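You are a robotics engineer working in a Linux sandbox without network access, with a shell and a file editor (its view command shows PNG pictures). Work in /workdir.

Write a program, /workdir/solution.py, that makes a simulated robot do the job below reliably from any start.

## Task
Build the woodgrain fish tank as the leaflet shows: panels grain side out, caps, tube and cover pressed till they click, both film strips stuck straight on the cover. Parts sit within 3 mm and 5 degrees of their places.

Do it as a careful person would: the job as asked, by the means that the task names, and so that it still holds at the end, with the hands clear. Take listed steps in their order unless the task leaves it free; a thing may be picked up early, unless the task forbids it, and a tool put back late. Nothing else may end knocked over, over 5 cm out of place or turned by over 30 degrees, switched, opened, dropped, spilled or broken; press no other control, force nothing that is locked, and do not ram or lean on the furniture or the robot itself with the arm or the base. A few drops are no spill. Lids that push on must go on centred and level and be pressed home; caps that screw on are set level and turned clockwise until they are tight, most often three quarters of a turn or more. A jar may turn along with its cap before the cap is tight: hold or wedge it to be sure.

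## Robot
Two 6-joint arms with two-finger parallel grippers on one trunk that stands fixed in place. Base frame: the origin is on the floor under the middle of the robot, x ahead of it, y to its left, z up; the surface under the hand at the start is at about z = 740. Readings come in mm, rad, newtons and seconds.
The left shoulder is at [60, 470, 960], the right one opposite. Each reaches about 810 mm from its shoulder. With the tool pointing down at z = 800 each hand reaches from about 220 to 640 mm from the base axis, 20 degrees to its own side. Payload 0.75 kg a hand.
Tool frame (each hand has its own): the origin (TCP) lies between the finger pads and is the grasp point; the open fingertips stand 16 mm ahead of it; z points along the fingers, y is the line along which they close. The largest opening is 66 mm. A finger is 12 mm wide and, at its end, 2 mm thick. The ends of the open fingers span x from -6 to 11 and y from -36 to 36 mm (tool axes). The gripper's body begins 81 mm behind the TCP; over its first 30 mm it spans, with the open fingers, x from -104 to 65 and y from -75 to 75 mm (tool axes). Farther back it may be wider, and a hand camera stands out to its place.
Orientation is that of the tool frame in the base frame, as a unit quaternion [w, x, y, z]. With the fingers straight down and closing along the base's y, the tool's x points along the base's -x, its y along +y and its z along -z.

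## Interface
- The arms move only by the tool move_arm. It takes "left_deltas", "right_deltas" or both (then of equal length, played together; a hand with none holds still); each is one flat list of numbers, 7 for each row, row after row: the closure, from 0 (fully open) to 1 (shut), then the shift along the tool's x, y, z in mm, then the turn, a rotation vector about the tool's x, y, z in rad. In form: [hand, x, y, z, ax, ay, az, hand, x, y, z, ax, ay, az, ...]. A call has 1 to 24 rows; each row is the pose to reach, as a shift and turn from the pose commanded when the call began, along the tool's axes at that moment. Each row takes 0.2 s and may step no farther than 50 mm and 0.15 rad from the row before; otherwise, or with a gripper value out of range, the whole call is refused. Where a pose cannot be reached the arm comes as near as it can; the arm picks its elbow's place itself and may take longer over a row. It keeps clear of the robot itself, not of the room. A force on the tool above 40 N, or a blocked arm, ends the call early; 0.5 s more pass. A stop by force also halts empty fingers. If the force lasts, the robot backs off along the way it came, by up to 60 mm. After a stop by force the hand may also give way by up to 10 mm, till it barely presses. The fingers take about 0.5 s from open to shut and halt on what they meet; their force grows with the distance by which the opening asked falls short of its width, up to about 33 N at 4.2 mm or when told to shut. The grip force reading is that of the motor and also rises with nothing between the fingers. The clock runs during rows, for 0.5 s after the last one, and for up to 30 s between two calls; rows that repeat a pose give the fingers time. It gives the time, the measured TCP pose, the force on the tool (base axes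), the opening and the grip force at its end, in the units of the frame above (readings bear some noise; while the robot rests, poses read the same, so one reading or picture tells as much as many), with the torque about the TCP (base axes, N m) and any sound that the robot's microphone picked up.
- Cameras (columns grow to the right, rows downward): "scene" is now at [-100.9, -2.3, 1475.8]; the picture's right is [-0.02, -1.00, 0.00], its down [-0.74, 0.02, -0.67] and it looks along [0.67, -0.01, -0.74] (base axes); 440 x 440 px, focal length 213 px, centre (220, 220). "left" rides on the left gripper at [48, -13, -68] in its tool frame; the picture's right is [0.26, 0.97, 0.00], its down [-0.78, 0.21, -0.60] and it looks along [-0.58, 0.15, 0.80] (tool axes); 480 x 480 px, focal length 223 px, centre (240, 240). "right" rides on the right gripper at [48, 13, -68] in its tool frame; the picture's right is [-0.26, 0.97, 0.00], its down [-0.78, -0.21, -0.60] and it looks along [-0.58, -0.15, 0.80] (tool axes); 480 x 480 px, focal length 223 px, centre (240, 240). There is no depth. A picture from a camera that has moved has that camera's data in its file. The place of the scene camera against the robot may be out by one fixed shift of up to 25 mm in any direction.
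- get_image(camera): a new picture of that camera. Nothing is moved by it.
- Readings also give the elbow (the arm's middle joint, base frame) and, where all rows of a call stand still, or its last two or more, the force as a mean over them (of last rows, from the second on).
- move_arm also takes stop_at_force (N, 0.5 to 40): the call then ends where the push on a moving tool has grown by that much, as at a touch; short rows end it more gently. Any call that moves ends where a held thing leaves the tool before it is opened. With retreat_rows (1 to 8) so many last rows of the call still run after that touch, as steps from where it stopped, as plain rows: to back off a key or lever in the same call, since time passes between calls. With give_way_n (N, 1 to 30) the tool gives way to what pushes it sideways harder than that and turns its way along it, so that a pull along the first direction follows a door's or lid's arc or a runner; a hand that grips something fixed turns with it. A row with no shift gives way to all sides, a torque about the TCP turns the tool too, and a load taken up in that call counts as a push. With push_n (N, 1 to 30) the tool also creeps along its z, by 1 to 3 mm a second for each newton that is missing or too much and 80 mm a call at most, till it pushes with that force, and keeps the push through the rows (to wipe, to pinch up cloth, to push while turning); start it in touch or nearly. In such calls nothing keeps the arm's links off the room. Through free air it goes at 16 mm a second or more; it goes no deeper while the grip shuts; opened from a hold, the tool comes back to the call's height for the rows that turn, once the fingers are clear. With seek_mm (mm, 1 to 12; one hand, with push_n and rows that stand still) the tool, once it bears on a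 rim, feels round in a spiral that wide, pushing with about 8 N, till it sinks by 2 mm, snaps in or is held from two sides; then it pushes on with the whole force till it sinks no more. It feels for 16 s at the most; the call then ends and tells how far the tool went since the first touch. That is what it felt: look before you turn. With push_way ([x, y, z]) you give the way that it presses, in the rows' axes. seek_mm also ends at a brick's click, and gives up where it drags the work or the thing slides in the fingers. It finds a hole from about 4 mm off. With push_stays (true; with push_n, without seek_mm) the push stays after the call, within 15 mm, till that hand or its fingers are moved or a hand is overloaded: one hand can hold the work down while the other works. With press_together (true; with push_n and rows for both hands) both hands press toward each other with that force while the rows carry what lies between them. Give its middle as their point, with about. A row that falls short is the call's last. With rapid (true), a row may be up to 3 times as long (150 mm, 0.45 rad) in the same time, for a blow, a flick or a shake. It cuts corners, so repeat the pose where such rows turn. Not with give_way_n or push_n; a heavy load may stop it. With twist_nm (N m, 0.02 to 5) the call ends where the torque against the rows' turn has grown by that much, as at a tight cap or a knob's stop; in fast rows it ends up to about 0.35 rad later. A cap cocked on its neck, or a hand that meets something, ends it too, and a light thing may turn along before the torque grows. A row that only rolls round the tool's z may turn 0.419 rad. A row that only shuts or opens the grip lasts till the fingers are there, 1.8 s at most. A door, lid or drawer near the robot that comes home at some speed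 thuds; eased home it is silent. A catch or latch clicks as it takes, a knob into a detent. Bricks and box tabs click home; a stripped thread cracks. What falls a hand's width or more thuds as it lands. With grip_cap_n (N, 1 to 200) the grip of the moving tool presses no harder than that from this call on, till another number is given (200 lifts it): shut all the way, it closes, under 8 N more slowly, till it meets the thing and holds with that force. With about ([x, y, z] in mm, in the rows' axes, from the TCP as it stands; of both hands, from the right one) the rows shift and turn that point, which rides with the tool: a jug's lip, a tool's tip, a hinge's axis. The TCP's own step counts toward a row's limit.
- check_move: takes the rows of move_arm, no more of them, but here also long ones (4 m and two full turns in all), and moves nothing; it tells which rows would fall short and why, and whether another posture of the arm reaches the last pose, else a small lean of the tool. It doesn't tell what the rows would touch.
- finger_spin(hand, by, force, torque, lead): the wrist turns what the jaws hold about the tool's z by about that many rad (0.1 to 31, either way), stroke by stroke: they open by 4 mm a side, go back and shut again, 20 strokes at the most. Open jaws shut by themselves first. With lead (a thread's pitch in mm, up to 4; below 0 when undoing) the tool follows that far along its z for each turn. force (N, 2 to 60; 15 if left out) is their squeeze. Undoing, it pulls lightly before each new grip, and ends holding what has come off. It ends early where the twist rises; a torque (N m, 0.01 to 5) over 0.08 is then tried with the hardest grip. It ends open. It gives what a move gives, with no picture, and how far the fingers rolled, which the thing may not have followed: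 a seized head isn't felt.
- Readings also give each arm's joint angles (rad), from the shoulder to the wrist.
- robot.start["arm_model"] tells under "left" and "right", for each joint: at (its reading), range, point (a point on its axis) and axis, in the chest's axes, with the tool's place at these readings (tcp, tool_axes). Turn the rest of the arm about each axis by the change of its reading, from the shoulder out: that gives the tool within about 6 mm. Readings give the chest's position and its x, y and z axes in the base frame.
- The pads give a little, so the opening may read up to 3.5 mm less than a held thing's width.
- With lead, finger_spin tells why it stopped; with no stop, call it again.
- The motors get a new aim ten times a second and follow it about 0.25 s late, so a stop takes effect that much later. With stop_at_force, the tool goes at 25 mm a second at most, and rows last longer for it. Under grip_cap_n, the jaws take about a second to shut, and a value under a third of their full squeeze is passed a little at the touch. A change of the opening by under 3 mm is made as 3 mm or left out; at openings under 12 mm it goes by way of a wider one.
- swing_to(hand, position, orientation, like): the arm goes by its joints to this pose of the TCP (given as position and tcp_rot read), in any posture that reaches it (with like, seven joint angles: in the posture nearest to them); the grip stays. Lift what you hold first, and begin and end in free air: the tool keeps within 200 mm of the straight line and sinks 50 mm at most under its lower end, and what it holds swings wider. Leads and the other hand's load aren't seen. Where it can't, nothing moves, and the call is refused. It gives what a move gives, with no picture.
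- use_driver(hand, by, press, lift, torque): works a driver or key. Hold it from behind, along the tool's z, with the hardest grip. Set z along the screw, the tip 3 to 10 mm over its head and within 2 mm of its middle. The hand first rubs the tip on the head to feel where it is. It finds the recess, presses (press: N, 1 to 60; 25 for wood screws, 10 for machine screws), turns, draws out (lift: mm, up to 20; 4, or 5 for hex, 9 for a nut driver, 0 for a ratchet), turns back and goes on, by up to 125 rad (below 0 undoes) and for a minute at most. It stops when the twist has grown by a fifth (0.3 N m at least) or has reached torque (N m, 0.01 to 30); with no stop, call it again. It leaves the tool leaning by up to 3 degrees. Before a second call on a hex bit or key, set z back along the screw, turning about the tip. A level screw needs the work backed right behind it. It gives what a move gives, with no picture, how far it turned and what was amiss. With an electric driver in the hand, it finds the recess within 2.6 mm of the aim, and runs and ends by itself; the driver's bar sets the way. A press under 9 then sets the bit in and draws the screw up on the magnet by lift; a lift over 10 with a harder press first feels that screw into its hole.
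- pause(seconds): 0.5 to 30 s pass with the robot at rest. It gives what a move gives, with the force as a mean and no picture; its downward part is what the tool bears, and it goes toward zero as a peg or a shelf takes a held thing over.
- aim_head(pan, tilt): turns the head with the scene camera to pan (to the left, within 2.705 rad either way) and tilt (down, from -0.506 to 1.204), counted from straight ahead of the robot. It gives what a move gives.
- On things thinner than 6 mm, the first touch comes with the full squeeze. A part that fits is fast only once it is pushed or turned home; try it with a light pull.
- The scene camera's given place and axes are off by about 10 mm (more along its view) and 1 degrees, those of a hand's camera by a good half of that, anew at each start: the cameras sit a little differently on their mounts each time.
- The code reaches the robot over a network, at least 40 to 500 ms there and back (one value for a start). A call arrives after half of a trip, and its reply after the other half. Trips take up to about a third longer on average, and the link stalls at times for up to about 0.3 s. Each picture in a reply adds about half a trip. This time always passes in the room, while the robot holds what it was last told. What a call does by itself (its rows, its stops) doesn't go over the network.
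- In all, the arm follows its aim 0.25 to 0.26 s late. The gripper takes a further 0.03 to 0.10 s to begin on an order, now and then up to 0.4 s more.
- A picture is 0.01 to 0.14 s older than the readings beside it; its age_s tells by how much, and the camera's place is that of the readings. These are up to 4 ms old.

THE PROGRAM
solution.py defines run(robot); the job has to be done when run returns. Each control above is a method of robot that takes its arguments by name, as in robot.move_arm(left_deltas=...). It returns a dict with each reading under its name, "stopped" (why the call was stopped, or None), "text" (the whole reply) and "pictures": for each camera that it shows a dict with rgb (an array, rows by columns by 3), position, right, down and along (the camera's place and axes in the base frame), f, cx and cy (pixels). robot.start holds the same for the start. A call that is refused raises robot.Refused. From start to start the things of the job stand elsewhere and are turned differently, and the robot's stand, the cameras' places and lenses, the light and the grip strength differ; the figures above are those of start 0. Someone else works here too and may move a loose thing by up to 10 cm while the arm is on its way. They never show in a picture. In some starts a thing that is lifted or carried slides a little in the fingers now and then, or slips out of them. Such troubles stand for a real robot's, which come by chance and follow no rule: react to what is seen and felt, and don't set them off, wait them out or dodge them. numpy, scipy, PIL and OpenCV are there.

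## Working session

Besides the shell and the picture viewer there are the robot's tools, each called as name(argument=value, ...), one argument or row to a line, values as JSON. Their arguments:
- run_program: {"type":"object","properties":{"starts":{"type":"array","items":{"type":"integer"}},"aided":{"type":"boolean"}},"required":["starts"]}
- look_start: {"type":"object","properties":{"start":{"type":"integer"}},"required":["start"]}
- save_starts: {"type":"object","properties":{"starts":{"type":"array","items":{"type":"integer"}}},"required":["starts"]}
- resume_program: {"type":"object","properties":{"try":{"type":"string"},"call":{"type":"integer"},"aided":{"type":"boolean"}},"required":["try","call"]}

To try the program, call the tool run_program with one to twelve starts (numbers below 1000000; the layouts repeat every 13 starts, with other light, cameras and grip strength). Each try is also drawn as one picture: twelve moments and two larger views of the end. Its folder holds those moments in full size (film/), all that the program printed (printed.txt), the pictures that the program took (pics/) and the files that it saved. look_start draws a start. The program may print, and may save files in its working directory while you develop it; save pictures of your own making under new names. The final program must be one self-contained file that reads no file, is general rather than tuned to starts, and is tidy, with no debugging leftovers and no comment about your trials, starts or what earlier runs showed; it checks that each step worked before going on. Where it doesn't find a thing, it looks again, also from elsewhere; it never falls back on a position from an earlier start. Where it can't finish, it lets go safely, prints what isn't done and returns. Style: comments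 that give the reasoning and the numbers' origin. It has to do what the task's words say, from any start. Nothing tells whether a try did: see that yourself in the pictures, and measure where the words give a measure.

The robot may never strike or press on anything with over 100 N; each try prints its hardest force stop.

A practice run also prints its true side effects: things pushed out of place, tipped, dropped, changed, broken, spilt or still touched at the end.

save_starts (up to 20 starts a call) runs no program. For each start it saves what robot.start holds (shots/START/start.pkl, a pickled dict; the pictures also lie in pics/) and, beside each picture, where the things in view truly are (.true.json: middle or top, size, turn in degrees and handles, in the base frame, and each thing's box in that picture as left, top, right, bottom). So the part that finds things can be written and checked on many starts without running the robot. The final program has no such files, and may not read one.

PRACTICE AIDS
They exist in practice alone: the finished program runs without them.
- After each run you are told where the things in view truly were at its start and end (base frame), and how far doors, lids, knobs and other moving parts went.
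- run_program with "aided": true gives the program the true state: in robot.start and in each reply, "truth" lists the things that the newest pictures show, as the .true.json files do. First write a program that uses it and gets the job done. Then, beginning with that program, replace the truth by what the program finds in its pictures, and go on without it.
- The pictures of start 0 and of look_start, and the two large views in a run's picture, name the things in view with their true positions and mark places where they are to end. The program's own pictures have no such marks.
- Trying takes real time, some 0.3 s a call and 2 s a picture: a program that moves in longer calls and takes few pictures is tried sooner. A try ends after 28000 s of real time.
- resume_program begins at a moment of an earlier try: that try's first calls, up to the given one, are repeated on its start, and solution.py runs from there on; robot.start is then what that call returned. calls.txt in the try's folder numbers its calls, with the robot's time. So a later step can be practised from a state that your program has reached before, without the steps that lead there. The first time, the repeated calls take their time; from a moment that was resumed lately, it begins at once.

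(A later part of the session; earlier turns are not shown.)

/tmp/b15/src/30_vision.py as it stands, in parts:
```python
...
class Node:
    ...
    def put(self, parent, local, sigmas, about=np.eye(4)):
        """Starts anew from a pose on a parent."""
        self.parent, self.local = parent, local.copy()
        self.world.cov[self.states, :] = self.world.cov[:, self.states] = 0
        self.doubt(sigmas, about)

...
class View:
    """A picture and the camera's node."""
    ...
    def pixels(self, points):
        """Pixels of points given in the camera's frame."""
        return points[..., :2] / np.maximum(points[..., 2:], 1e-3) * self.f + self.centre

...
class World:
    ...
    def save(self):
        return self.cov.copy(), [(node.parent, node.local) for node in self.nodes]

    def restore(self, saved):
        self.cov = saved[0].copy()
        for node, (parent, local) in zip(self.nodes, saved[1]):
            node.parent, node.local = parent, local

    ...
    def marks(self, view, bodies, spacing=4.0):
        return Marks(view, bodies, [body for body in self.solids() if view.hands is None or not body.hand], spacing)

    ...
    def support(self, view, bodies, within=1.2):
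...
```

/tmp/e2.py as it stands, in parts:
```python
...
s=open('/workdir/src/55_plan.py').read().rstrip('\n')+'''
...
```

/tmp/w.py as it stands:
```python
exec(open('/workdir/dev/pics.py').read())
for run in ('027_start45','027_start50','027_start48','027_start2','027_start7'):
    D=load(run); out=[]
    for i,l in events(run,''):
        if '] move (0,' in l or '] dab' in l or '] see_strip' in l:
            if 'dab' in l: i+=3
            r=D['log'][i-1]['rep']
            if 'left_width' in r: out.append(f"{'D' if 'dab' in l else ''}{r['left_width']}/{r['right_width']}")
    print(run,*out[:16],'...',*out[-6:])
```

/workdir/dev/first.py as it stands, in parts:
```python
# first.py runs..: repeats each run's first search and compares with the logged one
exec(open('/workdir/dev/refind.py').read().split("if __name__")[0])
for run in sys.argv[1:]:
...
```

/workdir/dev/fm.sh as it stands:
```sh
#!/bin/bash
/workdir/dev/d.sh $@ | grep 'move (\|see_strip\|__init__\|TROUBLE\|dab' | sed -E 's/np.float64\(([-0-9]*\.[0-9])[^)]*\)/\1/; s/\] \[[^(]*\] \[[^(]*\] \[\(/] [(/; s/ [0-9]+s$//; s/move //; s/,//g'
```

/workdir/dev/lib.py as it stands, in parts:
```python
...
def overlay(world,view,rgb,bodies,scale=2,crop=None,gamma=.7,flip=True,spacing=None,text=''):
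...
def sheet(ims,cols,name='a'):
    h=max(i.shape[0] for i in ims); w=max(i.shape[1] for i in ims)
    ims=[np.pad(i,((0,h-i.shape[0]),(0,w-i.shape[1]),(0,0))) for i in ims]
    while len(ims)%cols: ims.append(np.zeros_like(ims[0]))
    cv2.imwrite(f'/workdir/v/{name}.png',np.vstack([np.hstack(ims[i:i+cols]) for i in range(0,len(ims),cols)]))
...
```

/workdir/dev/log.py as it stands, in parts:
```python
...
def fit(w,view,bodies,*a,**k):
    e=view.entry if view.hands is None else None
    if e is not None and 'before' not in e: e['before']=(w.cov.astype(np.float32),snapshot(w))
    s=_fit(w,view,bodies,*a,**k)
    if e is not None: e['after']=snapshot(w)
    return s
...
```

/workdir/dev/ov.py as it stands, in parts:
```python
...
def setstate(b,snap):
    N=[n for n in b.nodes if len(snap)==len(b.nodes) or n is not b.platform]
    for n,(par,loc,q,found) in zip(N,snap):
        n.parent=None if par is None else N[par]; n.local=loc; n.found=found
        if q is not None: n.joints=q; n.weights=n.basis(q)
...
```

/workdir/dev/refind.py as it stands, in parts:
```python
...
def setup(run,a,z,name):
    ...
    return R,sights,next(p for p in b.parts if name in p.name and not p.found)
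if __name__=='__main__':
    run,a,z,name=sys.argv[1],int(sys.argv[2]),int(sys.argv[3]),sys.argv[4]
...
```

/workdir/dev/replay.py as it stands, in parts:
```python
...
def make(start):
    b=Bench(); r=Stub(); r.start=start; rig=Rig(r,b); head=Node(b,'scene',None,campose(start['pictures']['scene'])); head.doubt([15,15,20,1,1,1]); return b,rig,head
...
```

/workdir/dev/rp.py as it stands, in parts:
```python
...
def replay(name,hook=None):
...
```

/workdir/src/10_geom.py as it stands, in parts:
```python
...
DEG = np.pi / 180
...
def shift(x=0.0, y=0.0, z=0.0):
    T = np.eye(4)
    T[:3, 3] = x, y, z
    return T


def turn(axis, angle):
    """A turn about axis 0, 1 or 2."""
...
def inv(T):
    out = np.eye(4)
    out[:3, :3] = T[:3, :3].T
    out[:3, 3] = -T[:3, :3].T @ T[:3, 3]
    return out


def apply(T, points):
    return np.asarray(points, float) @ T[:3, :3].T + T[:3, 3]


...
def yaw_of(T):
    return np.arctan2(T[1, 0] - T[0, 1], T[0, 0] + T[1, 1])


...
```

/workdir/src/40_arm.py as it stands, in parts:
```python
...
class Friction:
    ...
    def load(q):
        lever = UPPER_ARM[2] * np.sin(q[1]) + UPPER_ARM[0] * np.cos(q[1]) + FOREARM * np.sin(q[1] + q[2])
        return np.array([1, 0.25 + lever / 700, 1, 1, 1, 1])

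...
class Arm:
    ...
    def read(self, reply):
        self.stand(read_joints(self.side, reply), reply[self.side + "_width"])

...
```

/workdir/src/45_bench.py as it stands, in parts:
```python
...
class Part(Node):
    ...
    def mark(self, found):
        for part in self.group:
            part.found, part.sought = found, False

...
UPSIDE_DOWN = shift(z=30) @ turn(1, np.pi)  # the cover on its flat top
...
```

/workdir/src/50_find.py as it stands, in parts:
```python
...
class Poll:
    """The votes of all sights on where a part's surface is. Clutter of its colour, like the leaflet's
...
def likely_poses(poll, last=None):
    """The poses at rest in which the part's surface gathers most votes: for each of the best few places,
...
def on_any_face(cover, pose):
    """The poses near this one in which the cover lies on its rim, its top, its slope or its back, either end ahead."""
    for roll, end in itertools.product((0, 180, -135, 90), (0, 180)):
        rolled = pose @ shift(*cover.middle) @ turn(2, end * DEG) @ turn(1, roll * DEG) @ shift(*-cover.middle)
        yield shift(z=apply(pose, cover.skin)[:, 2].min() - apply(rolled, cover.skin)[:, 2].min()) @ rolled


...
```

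```bash
cd /workdir && cat src/75_film.py exp/inject.py exp/full.py
```

```text
# ----------------------------------------------------------------------------
# The film strips. They are limp, so each hand pinches one overhanging end by
# its faces and the two carry a strip between them.
# ----------------------------------------------------------------------------

BEND = 34.0  # degrees: the flattest that a hand can point with its palm clear of the board
BITE = 9.0  # how much of an end the pads take
PINCH = 12  # N: ample for a pull of 2 to 5 N, and over a third of the full squeeze, so it isn't overshot

# The strips' places on the cover: the middles of its flat top and of its slope.
FILM_PLACES = {"top": shift(11, 0, 30.5), "slope": shift(-17, 0, 19) @ turn(1, -np.pi / 4) @ shift(z=0.5)}

# Stages of a hand: its opening, and how far its lower finger is outward and upward of where it holds the end.
ABOVE, BESIDE, UNDER = (22, 22, 30), (22, 22, -17), (22, -0.5, -20)
# Fingers shut on the flat strip would drive it lengthwise, so the lower one first raises the end to their
# slant. So would a hand that moved while the other was still open; the last 6 mm are shut with the TCP at rest.
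SHUTTING, SHUT = ((22, 0, -2), (14, 0, -1), (6, 1.7, -1.5)), (0, 0, 1)
# The hands come together as they rise, so that the strip peels off from both ends instead of being stretched.
PEELING = ((0, -4, 12), (0, -9, 24), (0, -12, 40), (0, -6, 55))
# Carried, it sags by 12 mm. Much higher over the cover, the left wrist would come to its limit.
CARRYING, AWAY = (0, -2, 28), (6, 25, 17)


def end_pose(side, slant, way_round, opening, out, up):
    """The tool's pose against the strip. It may come at a slant, and with its camera on either side."""
    end = turn(2, np.pi * (side == "right")) @ shift(0, FOLD + out, up) @ turn(0, BEND * DEG)
    return (end @ shift(0, TAB - BITE / 2, opening / 2) @ turn(2, slant * DEG) @ turn(0, np.pi / 2)
            @ turn(2, way_round * DEG) @ shift(*BITE / 2 * EZ - TIP_CORNERS.mean(0)))


class Ends:
    """Both hands at the ends of one strip."""

    def __init__(self, rig, strip, place):
        self.rig, cover, room = rig, strip.world.cover, Room(standing(strip.world, strip))
        over = cover.pose @ FILM_PLACES["top"]
        self.route = [strip.pose, shift(z=over[2, 3] - strip.pose[2, 3]) @ strip.pose, over]
        stages = [(strip.pose, stage) for stage in (ABOVE, BESIDE, UNDER, SHUTTING[0])]
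        stages += [(frame, CARRYING) for frame in self.route]
        stages += [(cover.pose @ place, stage) for stage in (CARRYING, (AWAY[0], 0, 0), AWAY)]

        def cost(arm, way):
            angles = [arm.solve(frame @ end_pose(arm.side, *way, *stage)) for frame, stage in stages]
            strain = arm.strain(np.array(angles)).max()
            # Between the plinth, the board and the rack, the hands may have to do with less room than elsewhere.
            for room.care in (1, 0.6, 0.25) if np.isfinite(strain) else ():
                if all(room.admits_arm(arm, q, stage[0]) for q, (_, stage) in zip(angles, stages)):
                    return strain / 2 + abs(way[0]) / 20 + way[1] / 360 + 5 * (1 - room.care) ** 2
            return np.inf

        self.offset = np.eye(4)  # how far from the planned spots the fingers shut
        self.strip, self.holding, self.laid, self.trim = strip, set(), False, np.zeros(6)
        best = {arm: min((cost(arm, way), way) for way in itertools.product(range(-30, 31, 10), (0, 180))) for arm in rig.arms}
        self.effort, self.ways = max(best.values())[0], {arm: way for arm, (_, way) in best.items()}
        require(np.isfinite(self.effort), "no room for a hand at the film strip's end")

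    def pose(self, arm, stage):
        return end_pose(arm.side, *self.ways[arm], *stage)

    def move(self, frames, stages, speed, free=True):
        """Takes the hands, in step, through these stages at these poses of the strip."""
        paths = {}
        for arm in self.rig.arms:
            arm.opening = stages[-1][0]
            paths[arm] = arm.line(*(frame @ self.pose(arm, stage) for frame in frames for stage in stages), steps=8)
            require(np.isfinite(arm.strain(np.array(paths[arm]))).all(), "out of reach")
        require(self.rig.follow(paths, speed, free), "stopped on the way")

    def settle(self, frame, stage):
        """Moves to a stage in free air, and again while the readings show a hand to be over 2 mm off."""
        for _ in range(3):
            self.move([frame], [stage], 40)
            if all(np.linalg.norm(apply(arm.tool.pose, TIP) - apply(frame @ self.pose(arm, stage), TIP)) < 2 for arm in self.rig.arms):
                break

    def halves(self):
        """Where the strip would be by each hand, if that holds it as planned."""
        return [arm.tool.pose @ inv(self.pose(arm, (0, 0, 0))) for arm in self.rig.arms]

    def between(self):
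        """The pose of the strip when it is taut between the hands."""
        halves = self.halves()
        left, right = apply(halves[0], FOLD * EY), apply(halves[1], -FOLD * EY)
        along = unit(left - right)
        across = unit(np.cross(along, sum(halves)[:3, 2]))
        pose = shift(*(left + right) / 2)
        pose[:3, :3] = np.column_stack([across, along, np.cross(across, along)])
        return pose

    def lower(self, frame, heights):
        """Brings the strip down taut, as slack would stick as a hump. Each hand aims 1.8 mm farther out
        than it is, for a pull of about 2 N. That also bends the arms aside, which each step trims out."""
        for height in heights:
            left, right = self.halves()
            out = (left - right)[:3, 3] @ frame[:3, 1] / 2 + 1.8
            require(out < 4.5, "the film strip has slipped out")  # held at both ends, it stops the hands sooner
            self.move([frame @ twist(self.trim)], [(0, out, height)], 20, free=False)
            if height > 0:
                self.trim -= 0.6 * untwist(inv(frame @ shift(z=height)) @ self.between())


def touches(strip, half, arm, room):
    """Poses in which the shut fingertips touch the strip's left (1) or right (-1) half, every 22 mm."""
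    spots = apply(strip.pose, np.outer(np.arange(0.5, 4) * TAB * half, EY) + 0.5 * EZ)

    def poses_with(attitude):
        corners = apply(attitude, np.vstack([TIP_CORNERS + side * EY for side in (-2, 2)]))
        depths = -corners @ strip.pose[:3, 2]
        return np.array([shift(*spot - corners[depths > depths.max() - 1].mean(0)) @ attitude for spot in spots])

    def strain(poses):
        return arm.strain(arm.solve(shift(z=25) @ poses)).max()

    # Straight down, the hands don't reach so high; they lean toward their shoulders.
    axis = unit(np.cross(EZ, shoulder(arm.side) - spots[0]))
    attitudes = [twist([0, 0, 0, *lean * DEG * axis]) @ pose for lean in (25, 40, 50) for pose in turned(turn(1, np.pi), 0, 360, 45)]
    for poses in sorted(map(poses_with, attitudes), key=strain):
        if all(room.admits_arm(arm, q, 0) for z in (25, 3) for q in arm.solve(shift(z=z) @ poses)):
            return poses
    raise Trouble("no way to press the film strip down")


class Finisher(Builder):
    ends = None  # the hands' hold on the strip in work

    def efforts_ahead(self):
        yield from super().efforts_ahead()
        yield from (Ends(self.rig, strip, place).effort for strip, place in zip(self.bench.strips, FILM_PLACES.values()))

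    def peel(self, strip, ends):
        arms = self.rig.arms
        self.rig.grip({arm: ABOVE[0] for arm in arms})
        for arm in arms:
            self.travel(arm, arm.solve(strip.pose @ ends.pose(arm, ABOVE)))
        for stage in (BESIDE, UNDER):
            for arm in arms:
                self.look(arm.camera)
            require(strip.found, "the film strip has been moved")
            ends.settle(strip.pose, stage)
        strip.found, ends.holding = False, set(arms)
        for stage in SHUTTING[:-1]:
            ends.move([strip.pose], [stage], 25)
        ends.settle(strip.pose, SHUTTING[-1])
        self.rig.grip({arm: 0.0 for arm in arms}, PINCH)
        ends.offset = flattened(inv(strip.pose) @ ends.between())
        for stage in PEELING:
            ends.move([strip.pose], [stage], 25, free=False)
        for other in self.bench.strips:
            other.doubt([0 if other.seated else 3] * 2 + [0] * 4)
        # A tug tells whether both hands have it, while it can still be put back.
        ends.move([strip.pose], [(0, -1, 55)], 25, free=False)
        ends.lower(strip.pose, [55] * 4)
        ends.move([strip.pose], PEELING[-1:], 25, free=False)
        ends.trim[:] = 0

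    def see_strip(self, strip, pose, bend, sigmas):
        """Fits the strip from about that pose in both hands' cameras. Gives the share of its edges that they show."""
        cover = self.bench.cover
        strip.pieces, strip.found, strip.seated = strip_shape(bend), True, True
        strip.put(cover, inv(cover.pose) @ pose, sigmas)
        return tally(self.look(arm.camera).supports[strip] for arm in self.rig.arms)[0]

    def lay(self, strip, ends, place):
        """Till it is pressed, a strip comes off again; so one that lies askew is laid anew."""
        bench, rig, aim = self.bench, self.rig, place @ ends.offset
        cover, steepness, stack = bench.cover, place[2, 0], (bench.plinth, bench.tank, bench.hood)
        for part in stack:
            part.unsettle(1)  # each press on the cover may have shifted them within their play
        ends.move(ends.route[1:], [CARRYING], 90)
        for last in (False, False, False, True):
            ends.move([cover.pose @ aim], [CARRYING], 50)
            ends.lower(cover.pose @ aim, (14, 10))
            self.see_strip(strip, ends.between(), BEND, [3, 0, 2, 0.5, 3, 1.5])
            # It keeps about a quarter of its sag to the side, and on the slope its lower edge lands first.
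            sag = np.clip((inv(place) @ strip.local)[0, 3], -4, 4)
            ends.lower(cover.pose @ aim @ shift(1.1 * steepness - 0.25 * sag), (7, 4.5, 2.5, -1))
            # Only against the black cover does it show well: the table has its colour.
            share = self.see_strip(strip, cover.pose @ place, BEND, [3, 0, 0.3, 0.1, 0.3, 1.5])
            miss = flattened(inv(place) @ strip.local)
            if last or (share > 0.4 and abs(miss[0, 3]) < min(1.9, 3.2 - FOLD * abs(yaw_of(miss)))):
                break
            ends.move([cover.pose @ aim], PEELING[:2], 20, free=False)
            strip.found = False
            for part in stack:
                part.unsettle(2)  # the glue drags them along
            for arm in rig.arms:
                self.look(arm.camera)
            if share > 0.4:
                aim = aim @ twist(-untwist(miss) / 2)  # about half of a miss is chance
        rig.command({arm: [arm.pushing(arm.tool.pose, np.zeros(3))] * 2 for arm in rig.arms})
        strip.pieces, ends.laid = strip_shape(0), True

    def release(self, ends, arm):
        """Opens a little and draws the lower finger out from under the strip's end."""
        self.rig.grip({arm: AWAY[0]})
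        away = arm.tool.pose @ inv(ends.pose(arm, (0, 0, 0))) @ ends.pose(arm, AWAY)
        self.rig.follow({arm: arm.line(away)}, 20, free=False)
        ends.holding.remove(arm)

    def take_back(self, ends):
        """Carries the strip back to where it lay. How it lies there, a search has to tell."""
        strip, board, home = ends.strip, self.bench.board, ends.route[0]
        strip.pieces, strip.found, strip.seated = strip_shape(DROOP), False, False
        strip.put(board, inv(board.pose) @ home, np.zeros(6))
        reached = np.argmin([np.linalg.norm((frame @ shift(z=CARRYING[2]) - ends.between())[:3, 3]) for frame in ends.route])
        with contextlib.suppress(Trouble):
            ends.move(ends.route[reached::-1], [CARRYING], 60, free=False)
            ends.move([home], [*PEELING[1::-1], SHUT], 25, free=False)

    def recover(self):
        """Hands that are left pinching a strip first let go of it, or they would tear it away."""
        ends, hood = self.ends, self.bench.hood
        if ends:
            if ends.holding and not ends.laid:
                self.take_back(ends)
            for arm in list(ends.holding):
                self.release(ends, arm)
            # The hood only rests on the tank, so a jolt may have taken it off. Black on black, it shows half its edges.
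            views = [self.look(arm.camera) for arm in self.rig.arms]
            share, count = tally(view.supports[part] for view in views for part in hood.group)
            hood.seated &= share > 0.3 or count < 40
        super().recover()

    def require_hood(self):
        require(self.bench.hood.found and self.bench.hood.seated, "the hood isn't on the tank")

    def dab(self, strip, half, arm):
        """Presses one half of the strip down with the shut fingertips, from the middle outward.

        On the slope the push leans only half as far as the face does, so that the tank doesn't tip."""
        way, poses = -unit(strip.pose[:3, 2] + EZ), touches(strip, half, arm, self.room(arm))
        self.rig.grip({arm: 0.0})
        self.travel(arm, arm.solve(shift(z=25) @ poses[0]))
        for last, pose in zip([poses[0], *poses], poses):
            self.rig.follow({arm: arm.line(shift(*-7 * way) @ last, shift(*-7 * way) @ pose, pose)}, 35, free=False)
            self.rig.command({arm: [arm.pushing(pose, force * way) for force in (3, 6, 6, 6)]})
        self.withdraw(arm, [-25 * way])

    def slide_back(self, strip, home):
        """Slides a strip along the waxed block with the shut fingertips. Whether it has followed, a search has to tell."""
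        board, route = self.bench.board, plan_press(strip, home, self.rig.arms)
        require(route, "no room for a hand at the film strip")
        arm, shifts = route[0].arm, self.touch(strip, route[0])
        self.push(arm, 5, offsets=np.outer(np.clip(np.arange(-2, 13) / 10, 0, 1), (home - strip.pose)[:2, 3]))
        self.ease(arm)
        self.withdraw(arm, shifts)
        strip.put(board, inv(board.pose) @ home, np.zeros(6))
        strip.found = False

    def lay_film(self, place):
        """Takes the next step toward a strip laid at that place on the cover. Tells whether it is."""
        bench = self.bench
        self.take_stock(bench.plinth, *bench.strips)
        for arm in self.rig.arms:
            self.make_way_for(arm)
        strip = next((strip for strip in bench.strips if strip.found and not strip.seated), None)
        require(strip, "the film strip isn't in sight")
        self.require_hood()
        # One that was put back may lie askew, or overhang too little at one end for a finger to get under it.
        home = min((bench.block.pose @ home for home in STRIP_HOMES), key=lambda home: np.linalg.norm(home - strip.pose))
        if np.linalg.norm(home[:2, 3] - strip.pose[:2, 3]) > 7:
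            return self.slide_back(strip, home)
        try:
            self.ends = Ends(self.rig, strip, place)
        except Trouble:
            station = self.best_station(lambda: [Ends(self.rig, strip, place).effort])
            return self.slide_back(strip, home) if station is None else self.shift_plinth(station)
        self.peel(strip, self.ends)
        self.lay(strip, self.ends, place)
        return True

    def press_film(self, place):
        """The glue clings to a finger that is drawn out, and would drag the strip along. So one hand
        holds on while the other lets go and presses its half down."""
        ends, strip, arms = self.ends, self.ends.strip, self.rig.arms
        if not ends.holding:
            self.take_stock(self.bench.plinth)
        self.require_hood()
        for arm, half in zip(arms, SIDE.values()):
            if arm in ends.holding:
                self.release(ends, arm)
            if not ends.holding:  # with both hands free, the nearer one presses
                arm = self.nearer_arm(apply(strip.pose, 2 * TAB * half * EY))
                self.make_way_for(arm)
            self.dab(strip, half, arm)
        self.rig.grip({arm: OPEN for arm in arms})
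        self.bench.plinth.unsettle(1)
        share = self.see_strip(strip, self.bench.cover.pose @ place, 0, [2, 2, 0.2, 0.1, 0.3, 1])
        require(share > 0.4, "the film strip doesn't lie flat")
        return True
# lays the cover upside down before its step, and loses one end of each strip at its first peel
import os
START=int(os.getcwd().split('start')[-1].split('_')[0].split('/')[0]); G=np.random.default_rng(START); DONE=set()
def tru(h,key): return [([round(v) for v in t['centre']],t.get('tilt'),t.get('yaw')) for t in h.rig.robot.truth or [] if key in t['name']]
def spill(h):
    b,c=h.bench,h.bench.cover; arms=h.rig.arms
    h.take_stock(c); require(c.found,'lost')
    if c.capsized:
        if c.hand:
            arm=next(a for a in arms if a.held); spots=[p for s in free_spots(c,Room(standing(b))) for p in s]
            for _ in range(40):
                r=plan_route(c,[spots[i] for i in G.choice(len(spots),3)],[arm])
                if r: break
            h.set_down(arm,r[0].goal) if r else h.put_aside(arm)
            dbg('SPILT',c.centre,tru(h,'cover'))
            c.local=shift(*G.normal(0,20,2),90)@c.local@turn(1,np.pi)@turn(2,G.normal(0,.3)); c.mark(False); h.recover()
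        return True
    _ms=meeting_spots; globals()['meeting_spots']=lambda s=0:_ms(True)
    try: route=plan_route(c,sum(_ms(True),[])[::5],arms,'in the air',[(a,g) for a in arms for g in c.grasps if g.inside and g.pose[2,2]>.95])
    finally: globals()['meeting_spots']=_ms
    require(route,'no spill')
    h.hand_over(*route) if c.hand else h.pick(c,route[0].arm,route[0].grasp)
_adv=Builder.advance
def advance(h,parts,seat):
    c=h.bench.cover
    if parts[0] is c:
        if 'cover' not in DONE:
            if spill(h): DONE.add('cover')
            return False
        dbg('COVER',c.centre,c.pose[:3,2].round(2),tru(h,'cover'))
    return _adv(h,parts,seat)
Builder.advance=advance
_mv=Ends.move
def mv(e,frames,stages,*a,**k):
    _mv(e,frames,stages,*a,**k)
    key=sum(s.seated for s in e.strip.world.strips)
    if key not in DONE and len(stages)==1 and stages[0] is PEELING[int(START%3)]:
        DONE.add(key); arm=e.rig.arms[G.integers(2)]; T=arm.tool.pose
        e.rig.grip({arm:6}); e.rig.follow({arm:arm.line(T@inv(e.pose(arm,(0,0,0)))@e.pose(arm,(0,20,14)))},20,free=False); e.rig.grip({arm:0.0}); dbg('LETGO',arm.side)
Ends.move=mv
_sb=Finisher.slide_back
def sb(h,s,home): dbg('SLIDE',s6(inv(home)@s.pose),tru(h,'strip')); _sb(h,s,home)
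Finisher.slide_back=sb
_pl=Finisher.peel
def pl(h,s,e): dbg('PEEL',s6(inv(h.bench.block.pose)@s.pose),tru(h,'strip')); _pl(h,s,e)
Finisher.peel=pl
# the whole job, with a checkpoint before each step; after a resume it skips the steps done
_W,_persist=Worker,Worker.persist
def persist(s,step,*a):
    s.count=getattr(s,'count',-1)+1
    if not s.more.get('count',0)<=s.count<=globals().get('LAST',99): return
    if s.count: checkpoint(s,count=s.count)
    dbg('=====',s.count,step.__name__,a[0][0].name if a and isinstance(a[0],list) else '',f'clock {LOG[-1]["rep"].get("clock") if LOG else 0}')
    _persist(s,step,*a)
Worker.persist=persist
def Worker(robot): return builder(robot,_W)
```

```bash
cd /workdir && ls runs | tail -8; python3 - <<'E'
exec(open('/workdir/dev/replay.py').read())
for r,a,z in (('054_start218',428,446),('054_start204',433,448),('054_start209',468,483)):
    D=load(r)
    print(r,[(i+1,list(e['rep']['pictures'])[0][0]) for i,e in enumerate(D['log']) if a<=i+1<=z and e['rep'].get('pictures')])
E
python3 dev/ov.py 054_start218 4 360 433:cover:90- 435:cover:90- 437:cover:90- 439:cover:90- 433:cover:90 435:cover:90 437:cover:90 439:cover:90 2>&1 | tail -3
```

```text
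053_start208
053_start211
054_start204
054_start207
054_start209
054_start213
054_start214
054_start218
054_start218 [(430, 's'), (432, 'l'), (434, 'l'), (437, 'r'), (439, 'r'), (442, 'r')]
054_start204 [(435, 's'), (438, 'l'), (440, 'l'), (443, 'r'), (445, 'r'), (447, 's')]
054_start209 [(470, 's'), (473, 'l'), (475, 'l'), (478, 'r'), (480, 'r'), (482, 's')]
    plain=a.endswith('-'); i,*z=a.rstrip('-').split(':'); e=D['log'][int(i)-1]; (k,p),=e['rep']['pictures'].items()
                                                                                ^^^^^^
ValueError: not enough values to unpack (expected 1, got 0)
```

```bash
cd /workdir && cat > /tmp/a.py <<'E'
exec(open('/workdir/dev/ov.py').read().split('if __name__=="__main__":\n  os.system')[0])
ims=[]
for r,idx,last in (('054_start218',(430,432,434,437,439),442),('054_start204',(435,438,440,443,445),447),('054_start209',(470,473,475,478,480),482)):
    D=load(r); b,rig,head=make(D['start'])
    tr=[t for e in D['log'][idx[0]-1:last] for t in e['rep'].get('truth') or [] if 'cover' in t['name']]
    print(r,tr[0] if tr else None)
    for i in idx:
        e=D['log'][i-1]; (k,p),=e['rep']['pictures'].items()
        v=View(p,head if k=='scene' else getattr(rig,k).camera); setstate(b,e['after'] if 'after' in e else next(l['after'] for l in D['log'][int(i)::-1] if 'after' in l))
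        X=np.array(tr[0]['centre'],float)
        u=v.pixels(apply(inv(v.camera.pose),X)); u=u if k=='scene' else v.size-1-u
        w=160; size=300
        ims.append(overlay(b,v,p['rgb'],[],size/w,(*u,w),flip=k!='scene',text=f'{i} {k[0]}')[:size,:size])
sheet(ims,5)
E
python3 /tmp/a.py
```

```text
054_start218 {'name': 'light cover', 'centre': [499.0, -224.0, 764.0], 'size': [190.0, 56.0, 30.0], 'yaw': -77.0, 'tilt': 180, 'foot_top_z': [749.0, 779.0]}
054_start204 {'name': 'light cover', 'centre': [569.0, 280.0, 764.0], 'size': [190.0, 56.0, 30.0], 'yaw': -120.0, 'tilt': 180, 'foot_top_z': [749.0, 779.0]}
054_start209 {'name': 'light cover', 'centre': [571.0, 326.0, 764.0], 'size': [190.0, 56.0, 30.0], 'yaw': 60.0, 'tilt': 180, 'foot_top_z': [749.0, 779.0]}
```

View /workdir/v/a.png

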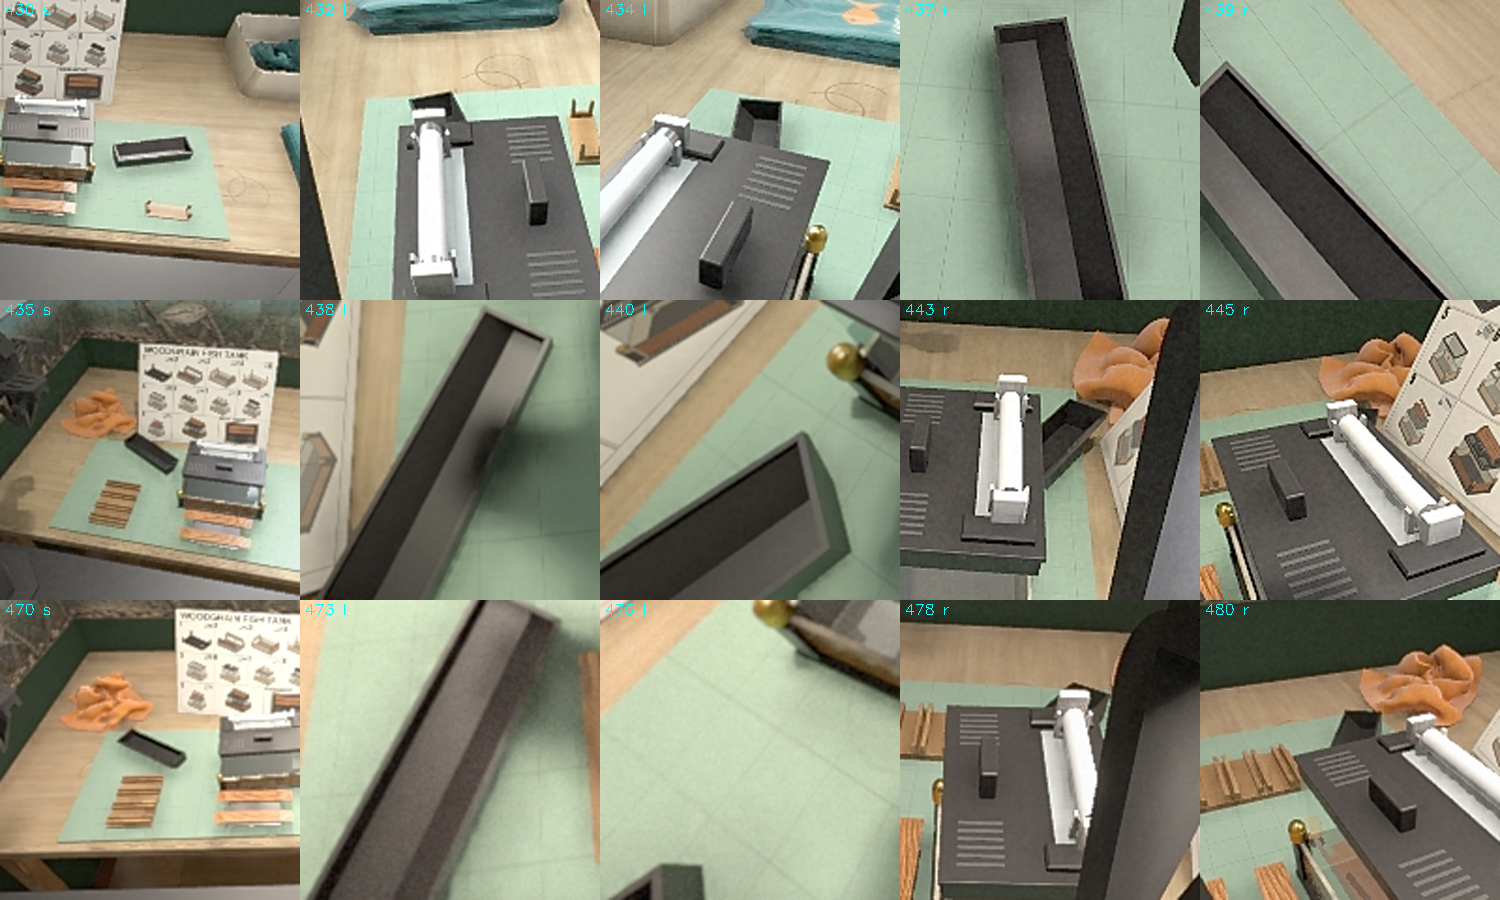

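```bash
cd /workdir && cat > /tmp/b.py <<'E'
src=open('/workdir/dev/refind.py').read().split("if __name__=='__main__':")[0]
exec(src)
run,a,z=sys.argv[1],int(sys.argv[2]),int(sys.argv[3])
R,sights,part=setup(run,a,z,'cover'); b=R.b
tr=[t for e in R.D['log'][a-1:z+2] for t in e['rep'].get('truth') or [] if 'cover' in t['name']][0]
P=Poll(part,sights); 
def show(tag,pose):
    saved=b.save(); part.mark(True)
    part.put(b.board,pose,[5,5,3,2.5,2.5,4],inv(pose)@shift(*apply(pose,part.middle)))
    views=sorted((s.view for s in P.votes),key=lambda v:-len(b.marks(v,[part]).owner))
    for v in views[:4]: b.fit(v,[part])
    print(tag,apply(pose,part.middle).round(),'->',apply(part.local,part.middle).round(1),'x',part.local[:3,0].round(2),'z',part.local[:3,2].round(2),
      [(round(b.support(v,[part],.55)[part][0],2),round(b.support(v,[part],1.2)[part][0],2),int(b.support(v,[part],1.2)[part][1])) for v in views[:4]])
    b.restore(saved); part.mark(False)
c=apply(inv(b.board.pose),np.array(tr['centre'],float)); print(tr,c)
for end in (0,180):
    show('true',shift(c[0],c[1],0)@turn(2,(tr['yaw']+90+end)*DEG-yaw_of(b.board.pose))@UPSIDE_DOWN)
last=apply(inv(b.board.pose),part.centre)
for poses in itertools.islice(likely_poses(P,last),1):
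    for p in on_any_face(part,poses[0]): show('cand',p)
E
for c in "054_start218 430 440" "054_start204 435 446" "054_start209 470 481"; do (python3 /tmp/b.py $c 2>&1 | sed 's/np.float64//g' > "/tmp/o_${c// /_}.txt") & done; wait; cat /tmp/o_054*
```

```text
{'name': 'light cover', 'centre': [569.0, 280.0, 764.0], 'size': [190.0, 56.0, 30.0], 'yaw': -120.0, 'tilt': 180, 'foot_top_z': [749.0, 779.0]} [126.4 236.7  14.1]
true [126. 237.  15.] -> [126.  238.6  11.8] x [-0.9  0.5 -0. ] z [ 0.  0. -1.] [((0.74), (0.9), 73), ((1.0), (1.0), 38), ((0.56), (0.65), 23), ((0.83), (0.9), 10)]
true [126. 237.  15.] -> [125.2 238.7  13. ] x [ 0.9 -0.5  0. ] z [ 0. -0. -1.] [((0.49), (0.75), 114), ((0.61), (0.63), 60), ((0.61), (0.78), 18), ((0.49), (0.89), 18)]
cand [131. 238.  15.] -> [130.1 236.3  16.3] x [-0.8  0.5 -0.1] z [-0.1  0.1  1. ] [((0.58), (0.73), 83), ((0.53), (0.57), 61), ((0.35), (0.62), 24), ((0.59), (0.92), 13)]
cand [131. 238.  15.] -> [126.1 238.9  12. ] x [ 0.9 -0.5 -0. ] z [ 0. -0.  1.] [((0.65), (0.89), 85), ((0.95), (0.97), 33), ((0.42), (0.39), 18), ((0.85), (0.89), 9)]
cand [131. 238.  15.] -> [125.3 238.7  12.9] x [ 0.9 -0.5  0. ] z [ 0. -0. -1.] [((0.5), (0.74), 115), ((0.56), (0.62), 60), ((0.59), (0.78), 18), ((0.46), (0.89), 18)]
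cand [131. 238.  15.] -> [126.1 238.7  11.7] x [-0.9  0.5 -0. ] z [ 0.  0. -1.] [((0.74), (0.92), 73), ((1.0), (1.0), 38), ((0.57), (0.62), 24), ((0.87), (0.9), 10)]
cand [131. 238.  15.] -> [127.7 238.7   9.8] x [ 0.6 -0.4  0.7] z [ 0.6 -0.3 -0.7] [((0.44), (0.69), 112), ((0.92), (1.0), 41), ((0.07), (0.36), 25), ((0.91), (1.0), 16)]
cand [131. 238.  15.] -> [128.9 238.5  16.9] x [-0.7  0.5  0.6] z [-0.6  0.3 -0.8] [((0.52), (0.65), 115), ((0.56), (0.58), 57), ((0.19), (0.44), 25), ((0.27), (0.6), 15)]
cand [131. 238.  28.] -> [119.3 233.8  29.9] x [-0.1  0.1 -1. ] z [-0.8  0.5  0.1] [((0.36), (0.46), 114), ((0.52), (0.53), 59), ((0.26), (0.62), 26), ((0.34), (1.0), 17)]
cand [131. 238.  28.] -> [129.2 224.3  27.7] x [-0. -0. -1.] z [ 0.9 -0.5  0. ] [((0.44), (0.53), 89), ((0.48), (0.46), 68), ((0.28), (0.59), 22), ((0.36), (0.62), 13)]
{'name': 'light cover', 'centre': [571.0, 326.0, 764.0], 'size': [190.0, 56.0, 30.0], 'yaw': 60.0, 'tilt': 180, 'foot_top_z': [749.0, 779.0]} [ 77.5 280.8  13.6]
true [ 78. 281.  15.] -> [ 82.7 280.5  10.5] x [ 0.9 -0.5 -0.1] z [-0.1  0.  -1. ] [((0.68), (0.82), 99), ((0.98), (1.0), 17), ((0.85), (1.0), 12), ((0.62), (0.82), 11)]
true [ 78. 281.  15.] -> [ 80.7 280.7  15.3] x [-0.9  0.5  0.1] z [-0.1  0.  -1. ] [((0.77), (0.82), 98), ((0.43), (0.52), 21), ((0.72), (1.0), 13), ((0.64), (0.64), 11)]
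cand [ 87. 278.  15.] -> [ 86.6 276.7  16.8] x [-0.9  0.5 -0. ] z [0. 0. 1.] [((0.68), (0.89), 100), ((0.53), (0.9), 20), ((0.6), (0.67), 18), ((0.12), (0.78), 9)]
cand [ 87. 278.  15.] -> [ 80.7 280.9  16. ] x [ 0.9 -0.5 -0. ] z [ 0. -0.  1.] [((0.78), (0.84), 99), ((0.46), (0.59), 22), ((0.89), (1.0), 14), ((0.35), (0.45), 11)]
cand [ 87. 278.  15.] -> [ 83.4 280.4   8.9] x [ 0.8 -0.5 -0.1] z [-0.1  0.  -1. ] [((0.51), (0.75), 105), ((0.81), (1.0), 12), ((1.0), (1.0), 16), ((0.1), (0.6), 10)]
cand [ 87. 278.  15.] -> [ 81.1 280.8  15.2] x [-0.9  0.5  0.1] z [-0.1  0.  -1. ] [((0.78), (0.81), 98), ((0.43), (0.52), 21), ((0.64), (0.67), 12), ((0.71), (0.93), 14)]
cand [ 87. 278.  15.] -> [ 81.8 280.7  12.4] x [ 0.6 -0.3  0.7] z [ 0.6 -0.4 -0.7] [((0.76), (0.82), 99), ((0.62), (0.67), 12), ((0.35), (0.52), 21), ((0.23), (0.42), 12)]
cand [ 87. 278.  15.] -> [ 86.8 277.   14.8] x [-0.6  0.4  0.7] z [-0.6  0.4 -0.7] [((0.75), (0.87), 99), ((0.6), (0.61), 18), ((0.29), (0.95), 20), ((0.0), (0.12), 8)]
cand [ 87. 278.  28.] -> [ 86.2 278.5  24.5] x [-0. -0. -1.] z [-0.9  0.5  0. ] [((0.97), (1.0), 57), ((0.04), (0.67), 12), ((0.0), (0.0), 10), ((0.07), (0.17), 12)]
cand [ 87. 278.  28.] -> [ 89.7 274.5  28.6] x [ 0.  -0.1 -1. ] z [ 0.8 -0.5  0.1] [((0.6), (0.62), 81), ((0.56), (0.57), 14), ((0.14), (0.31), 13), ((0.59), (0.67), 15)]
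{'name': 'light cover', 'centre': [499.0, -224.0, 764.0], 'size': [190.0, 56.0, 30.0], 'yaw': -77.0, 'tilt': 180, 'foot_top_z': [749.0, 779.0]} [  55.4 -274.6   13.1]
true [  55. -275.   15.] -> [  54.4 -274.4   13.2] x [-1.  -0.2  0. ] z [-0.  0. -1.] [((0.26), (0.66), 82), ((0.74), (0.98), 81), ((0.95), (0.95), 20), ((0.74), (1.0), 17)]
true [  55. -275.   15.] -> [  53.  -274.7   16.2] x [1.  0.2 0.1] z [ 0.1  0.  -1. ] [((0.85), (0.9), 102), ((0.65), (0.9), 81), ((0.58), (0.64), 25), ((0.69), (1.0), 15)]
cand [  60. -276.   15.] -> [  57.5 -274.    17.8] x [-1.  -0.2 -0.1] z [-0.1 -0.1  1. ] [((0.52), (0.6), 81), ((0.61), (0.86), 100), ((0.21), (1.0), 20), ((0.33), (0.8), 10)]
cand [  60. -276.   15.] -> [  54.2 -276.2   13.9] x [ 1.   0.2 -0. ] z [ 0. -0.  1.] [((0.55), (0.64), 80), ((0.79), (0.84), 116), ((0.89), (1.0), 20), ((0.82), (0.8), 15)]
cand [  60. -276.   15.] -> [  53.6 -274.8   15.5] x [1.  0.2 0.1] z [ 0.1  0.  -1. ] [((0.69), (0.88), 81), ((0.82), (0.89), 102), ((0.6), (0.62), 24), ((0.77), (1.0), 13)]
cand [  60. -276.   15.] -> [  55.5 -276.    11.8] x [-1.  -0.2  0. ] z [-0.  0. -1.] [((0.4), (0.78), 65), ((0.79), (1.0), 71), ((0.92), (1.0), 17), ((0.65), (1.0), 16)]
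cand [  60. -276.   15.] -> [  54.6 -274.4   10.4] x [0.6 0.1 0.8] z [ 0.7  0.2 -0.7] [((0.72), (0.84), 62), ((0.84), (0.89), 57), ((0.79), (0.94), 16), ((0.41), (0.58), 12)]
cand [  60. -276.   15.] -> [  58.1 -273.1   16.5] x [-0.7 -0.2  0.7] z [-0.7 -0.2 -0.7] [((0.68), (0.79), 100), ((0.54), (0.6), 82), ((0.37), (0.46), 24), ((0.38), (0.47), 17)]
cand [  60. -276.   28.] -> [  61.  -272.3   18.3] x [-0. -0. -1.] z [-1.  -0.2  0. ] [((0.73), (0.84), 58), ((0.85), (0.95), 55), ((0.13), (0.8), 15), ((0.45), (0.5), 14)]
cand [  60. -276.   28.] -> [  66.3 -271.1   22.7] x [-0. -0. -1.] z [ 1.   0.2 -0. ] [((0.71), (0.81), 57), ((0.88), (0.92), 52), ((0.79), (0.83), 12), ((0.36), (0.38), 16)]
```

```bash
cd /workdir && for s in 204 207 209 213 214 218; do echo == $s; grep -n "SPILT\|COVER\|inspect\|LETGO\|SLIDE\|Gave\|built" runs/054_start$s/printed.txt | cut -c1-150 | head -14; done; sed -n 1,60p dev/log.py
```

```text
== 204
1:Gave up: no hand can take it there. Not done: the cover, laying the film strip on the top, pressing the film strip on the top, laying the film strip
== 207
1:Gave up: missed the cover. Not done: the cover, laying the film strip on the top, pressing the film strip on the top, laying the film strip on the s
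== 209
1:The fish tank is built.
== 213
1:Gave up: no hand can take it there. Not done: the cover, laying the film strip on the top, pressing the film strip on the top, laying the film strip
== 214
1:Gave up: no hand can take it there. Not done: the cover, laying the film strip on the top, pressing the film strip on the top, laying the film strip
== 218
1:Gave up: no spill. Not done: the cover, laying the film strip on the top, pressing the film strip on the top, laying the film strip on the slope, pr
# ---- development only ----
import pickle, time, traceback, sys
np.set_printoptions(precision=1, suppress=True, linewidth=200)
LOG=[]; OUT=open('dbg.txt','w')
MUTE=[]
def dbg(*a): MUTE or print(f'[{len(LOG)}]',*a,file=OUT,flush=True)
def s6(T): return untwist(T)*[1,1,1,1/DEG,1/DEG,1/DEG]
import tempfile
def stow(rgb):
    m=np.memmap(tempfile.TemporaryFile(dir='.'),np.uint8,'w+',shape=rgb.shape); m[:]=rgb; m.flush(); return np.asarray(m)
class Spy:
    def __init__(s,r): s.r=r; s.start=r.start; s.Refused=r.Refused; s.truth=r.start.get('truth'); s.t=0
    def __getattr__(s,n):
        def f(**kw):
            t=time.time(); rep=getattr(s.r,n)(**kw); s.t+=time.time()-t
            if rep.get('truth'): s.truth=rep['truth']
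            LOG.append(dict(name=n,kw=kw,rep=dict(rep)))
            if rep.get('pictures'): LOG[-1]['rep']['pictures']={k:dict(p,rgb=stow(p['rgb'])) for k,p in rep['pictures'].items()}
            extra=[l for l in rep['text'].split('\n') if l and not l.startswith(('clock','left_','right_','chest','head pan','left joints','right joints','stops so far','stopped'))]
            if n!='get_image' and (extra or rep.get('stopped')): dbg('  >>',rep.get('stopped'),'|',' / '.join(extra)[:300])
            return rep
        return f
_rd=Arm.read
def rd(a,rep): _rd(a,rep); a.force=np.array(rep[a.side+'_force'])
Arm.read=rd
def note(**kw): LOG[-1].update(kw)
def snapshot(w): return [(w.nodes.index(n.parent) if n.parent else None,n.local.copy(),getattr(n,'joints',None),n.found) for n in w.nodes]
_fit=World.fit
def fit(w,view,bodies,*a,**k):
    e=view.entry if view.hands is None else None
    if e is not None and 'before' not in e: e['before']=(w.cov.astype(np.float32),snapshot(w))
    s=_fit(w,view,bodies,*a,**k)
    if e is not None: e['after']=snapshot(w)
    return s
World.fit=fit
_vi=View.__init__
def vi(v,*a): _vi(v,*a); v.entry=LOG[-1] if LOG and LOG[-1]['name']=='get_image' else None
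View.__init__=vi
_look=Scout.look
def look(s,camera,*a,**k):
    v=_look(s,camera,*a,**k); v.entry['after']=snapshot(s.bench); sh,n=tally(v.supports.values())
    dbg(f'  look {camera.name[0]} {sh:.2f}/{n:.0f}',*[f"{b.name}{'*' if b.hand else ''}{'' if b.found else '(LOST)'} {x[0]:.2f}/{x[1]:.0f}" for b,x in v.supports.items() if (x[1]>7 and x[0]<.7) or not b.found or (b.hand and b.name!='finger')])
    return v
Scout.look=look
def traced(cls,name,fmt=None):
    f=getattr(cls,name) if cls else globals()[name]
    def g(*a,**k):
        if not fmt: dbg(name,*[getattr(x,'name',None) or x.side for x in a if isinstance(x,(Node,Arm))]); return f(*a,**k)
        t=time.time(); r=f(*a,**k); dbg(name,fmt(r,*a),f'{time.time()-t:.0f}s' if time.time()-t>2 else ''); return r
    setattr(cls,name,g) if cls else globals().__setitem__(name,g)
traced(None,'find',lambda r,p,s:f'{p.name} {p.found} {s6(p.local).round()}')
traced(None,'plan_route',lambda r,p,*a:p.name+' '+' + '.join(f'{l.arm.side} {l.cost:.1f} at {l.grasp.pose[:3,3].round()} dir {l.grasp.pose[:3,2]} to {l.goal[:3,3].round()}' for l in r or []))
for _n in ('search','pick','slide','hand_over','set_down','insert','press_home','put_aside','inspect'): traced(Builder,_n)
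traced(None,'height',lambda r,p,s:f'{r:.1f} at {s6(inv(s.host.pose@s.pose)@p.pose)} +-{uncertainty(p,s.host,p.world.cov):.1f}')
traced(Builder,'push',lambda r,s,a,f,*m:f'{f} tip {apply(a.tool.pose,TIP)} force {a.force}')
traced(Finisher,'see_strip',lambda r,h,s,*a:f'{r} {min((s6(inv(p)@s.local) for p in FILM_PLACES.values()),key=np.linalg.norm)}')
traced(Ends,'__init__',lambda r,e,*a:list(e.ways.values()))
traced(Ends,'move',lambda r,e,f,s,*a:f'{s[-1]} {s6(inv(f[-1])@e.between())} {e.rig.left.force} {e.rig.right.force} {[(*map(int,t["centre"]),t["tilt"]) for t in e.rig.robot.truth or [] if "strip" in t["name"]]}')
traced(Finisher,'dab'); traced(Finisher,'take_back')
_ins=Builder.insert
```

```bash
cd /workdir && for s in 204 207 209 213 214 218; do echo == $s; grep -n "SPILT\|inspect\|LETGO\|SLIDE\|find cover" runs/054_start$s/dbg.txt | cut -c1-150 | head -14; done
```

```text
== 204
16:[29] find cover True [ -28. -300.   -0.    0.   -0.    0.] 6s
342:[432] SPILT [564.8 275.4 765.6] [([569, 280, 764], 180, -120.0)]
350:[446] find cover True [126. 239.  -3.   0.   1. -30.] 46s
360:[457] find cover True [126. 239.  -3.   1.   0. -30.] 76s
370:[468] find cover True [126. 239.  -3.   0.   0. -30.] 101s
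380:[479] find cover True [125. 239.  -2.   1.   1. -30.] 75s
395:[494] find cover True [125. 239.  -2.   1.   1. -30.] 55s
446:[547] find cover False [ 60.  -1. 171.  -0.  -2.   1.] 44s
455:[565] find cover True [191.  11.  -2.   0.  10.   4.] 53s
465:[576] find cover False [191.  11.  -2.   0.  10.   4.] 43s
474:[594] find cover True [191.  11.  -3.  -1.  10.   3.] 53s
== 207
16:[29] find cover True [ -28. -300.   -0.    0.   -0.   -0.] 4s
348:[439] SPILT [617.1 248.4 764.8] [([612, 244, 764], 180, -150.0)]
356:[453] find cover True [117. 245.  -0.  -2.  -3. -61.] 69s
366:[464] find cover True [118. 244.  -1.  -0.  -1. -60.] 71s
430:[539] find cover True [  54.  -26.  179. -154.   -8.  -85.] 92s
431:[539] inspect cover right
435:[547] find cover True [ 66. -32. 150.  -0.  12.   6.] 54s
460:[581] find cover True [ 67. -32. 154.   1.   4.   3.] 52s
== 209
16:[29] find cover True [ -29. -380.    0.    0.   -0.    1.] 6s
378:[467] SPILT [575.9 326.6 765.3] [([571, 326, 764], 180, 60.0)]
386:[481] find cover True [ 80. 281.   0.   1.   3. -30.] 98s
396:[492] find cover True [ 87. 277.  -1.   1.   0. 150.] 71s
465:[570] find cover True [ 29. -25. 166.  -5. 170.   1.] 22s
466:[570] inspect cover left
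470:[578] find cover True [ 29. -24. 167.  -4. 170.   0.] 
531:[655] LETGO right
576:[727] LETGO right
== 213
16:[29] find cover True [ -28. -300.    0.    0.   -0.    0.] 6s
216:[273] inspect cap right
232:[297] inspect cap right
363:[458] SPILT [511.3 475.5 764.6] [([525, 461, 764], 180, -30.0)]
371:[471] find cover True [ 77. 363.  -0.   0.   2.  60.] 6s
432:[535] find cover True [-13.  -2.  -2.  -3.   0.  -1.] 7s
442:[546] find cover True [-13.  -3.  -1.  -0.   0.  -1.] 
452:[557] find cover True [-13.  -3.   2.  -0.   0.  -1.] 
462:[568] find cover True [-13.  -3.   4.  -0.   0.  -1.] 
472:[579] find cover True [-13.  -4.   5.   3.  -0.  -1.] 
482:[590] find cover True [-13.  -4.   7.   3.  -0.  -1.] 
== 214
16:[29] find cover True [ -28. -300.    0.    0.    0.   -0.] 6s
362:[461] SPILT [522.6 365.8 768.1] [([527, 361, 765], 166, -89.0)]
370:[474] find cover True [ 34. 361.  -4.   0.   2.   1.] 
380:[485] find cover True [ 30. 361.   1.   0.   9.   1.] 
390:[496] find cover True [ 30. 361.   1.   0.  12.   1.] 
400:[507] find cover True [ 29. 361.   2.  -1.  13.   0.] 4s
410:[518] find cover True [ 30. 361.   2.  -0.   8.   1.] 4s
420:[529] find cover True [ 30. 361.   2.   0.  12.   1.] 
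== 218
16:[29] find cover True [ -28. -300.    0.    0.   -0.    0.] 6s
360:[440] find cover True [  55. -274.    0.   -0.    0.   13.] 76s
388:[493] find cover True [ -10.    3.   -0.    0.    0. -180.] 8s
```

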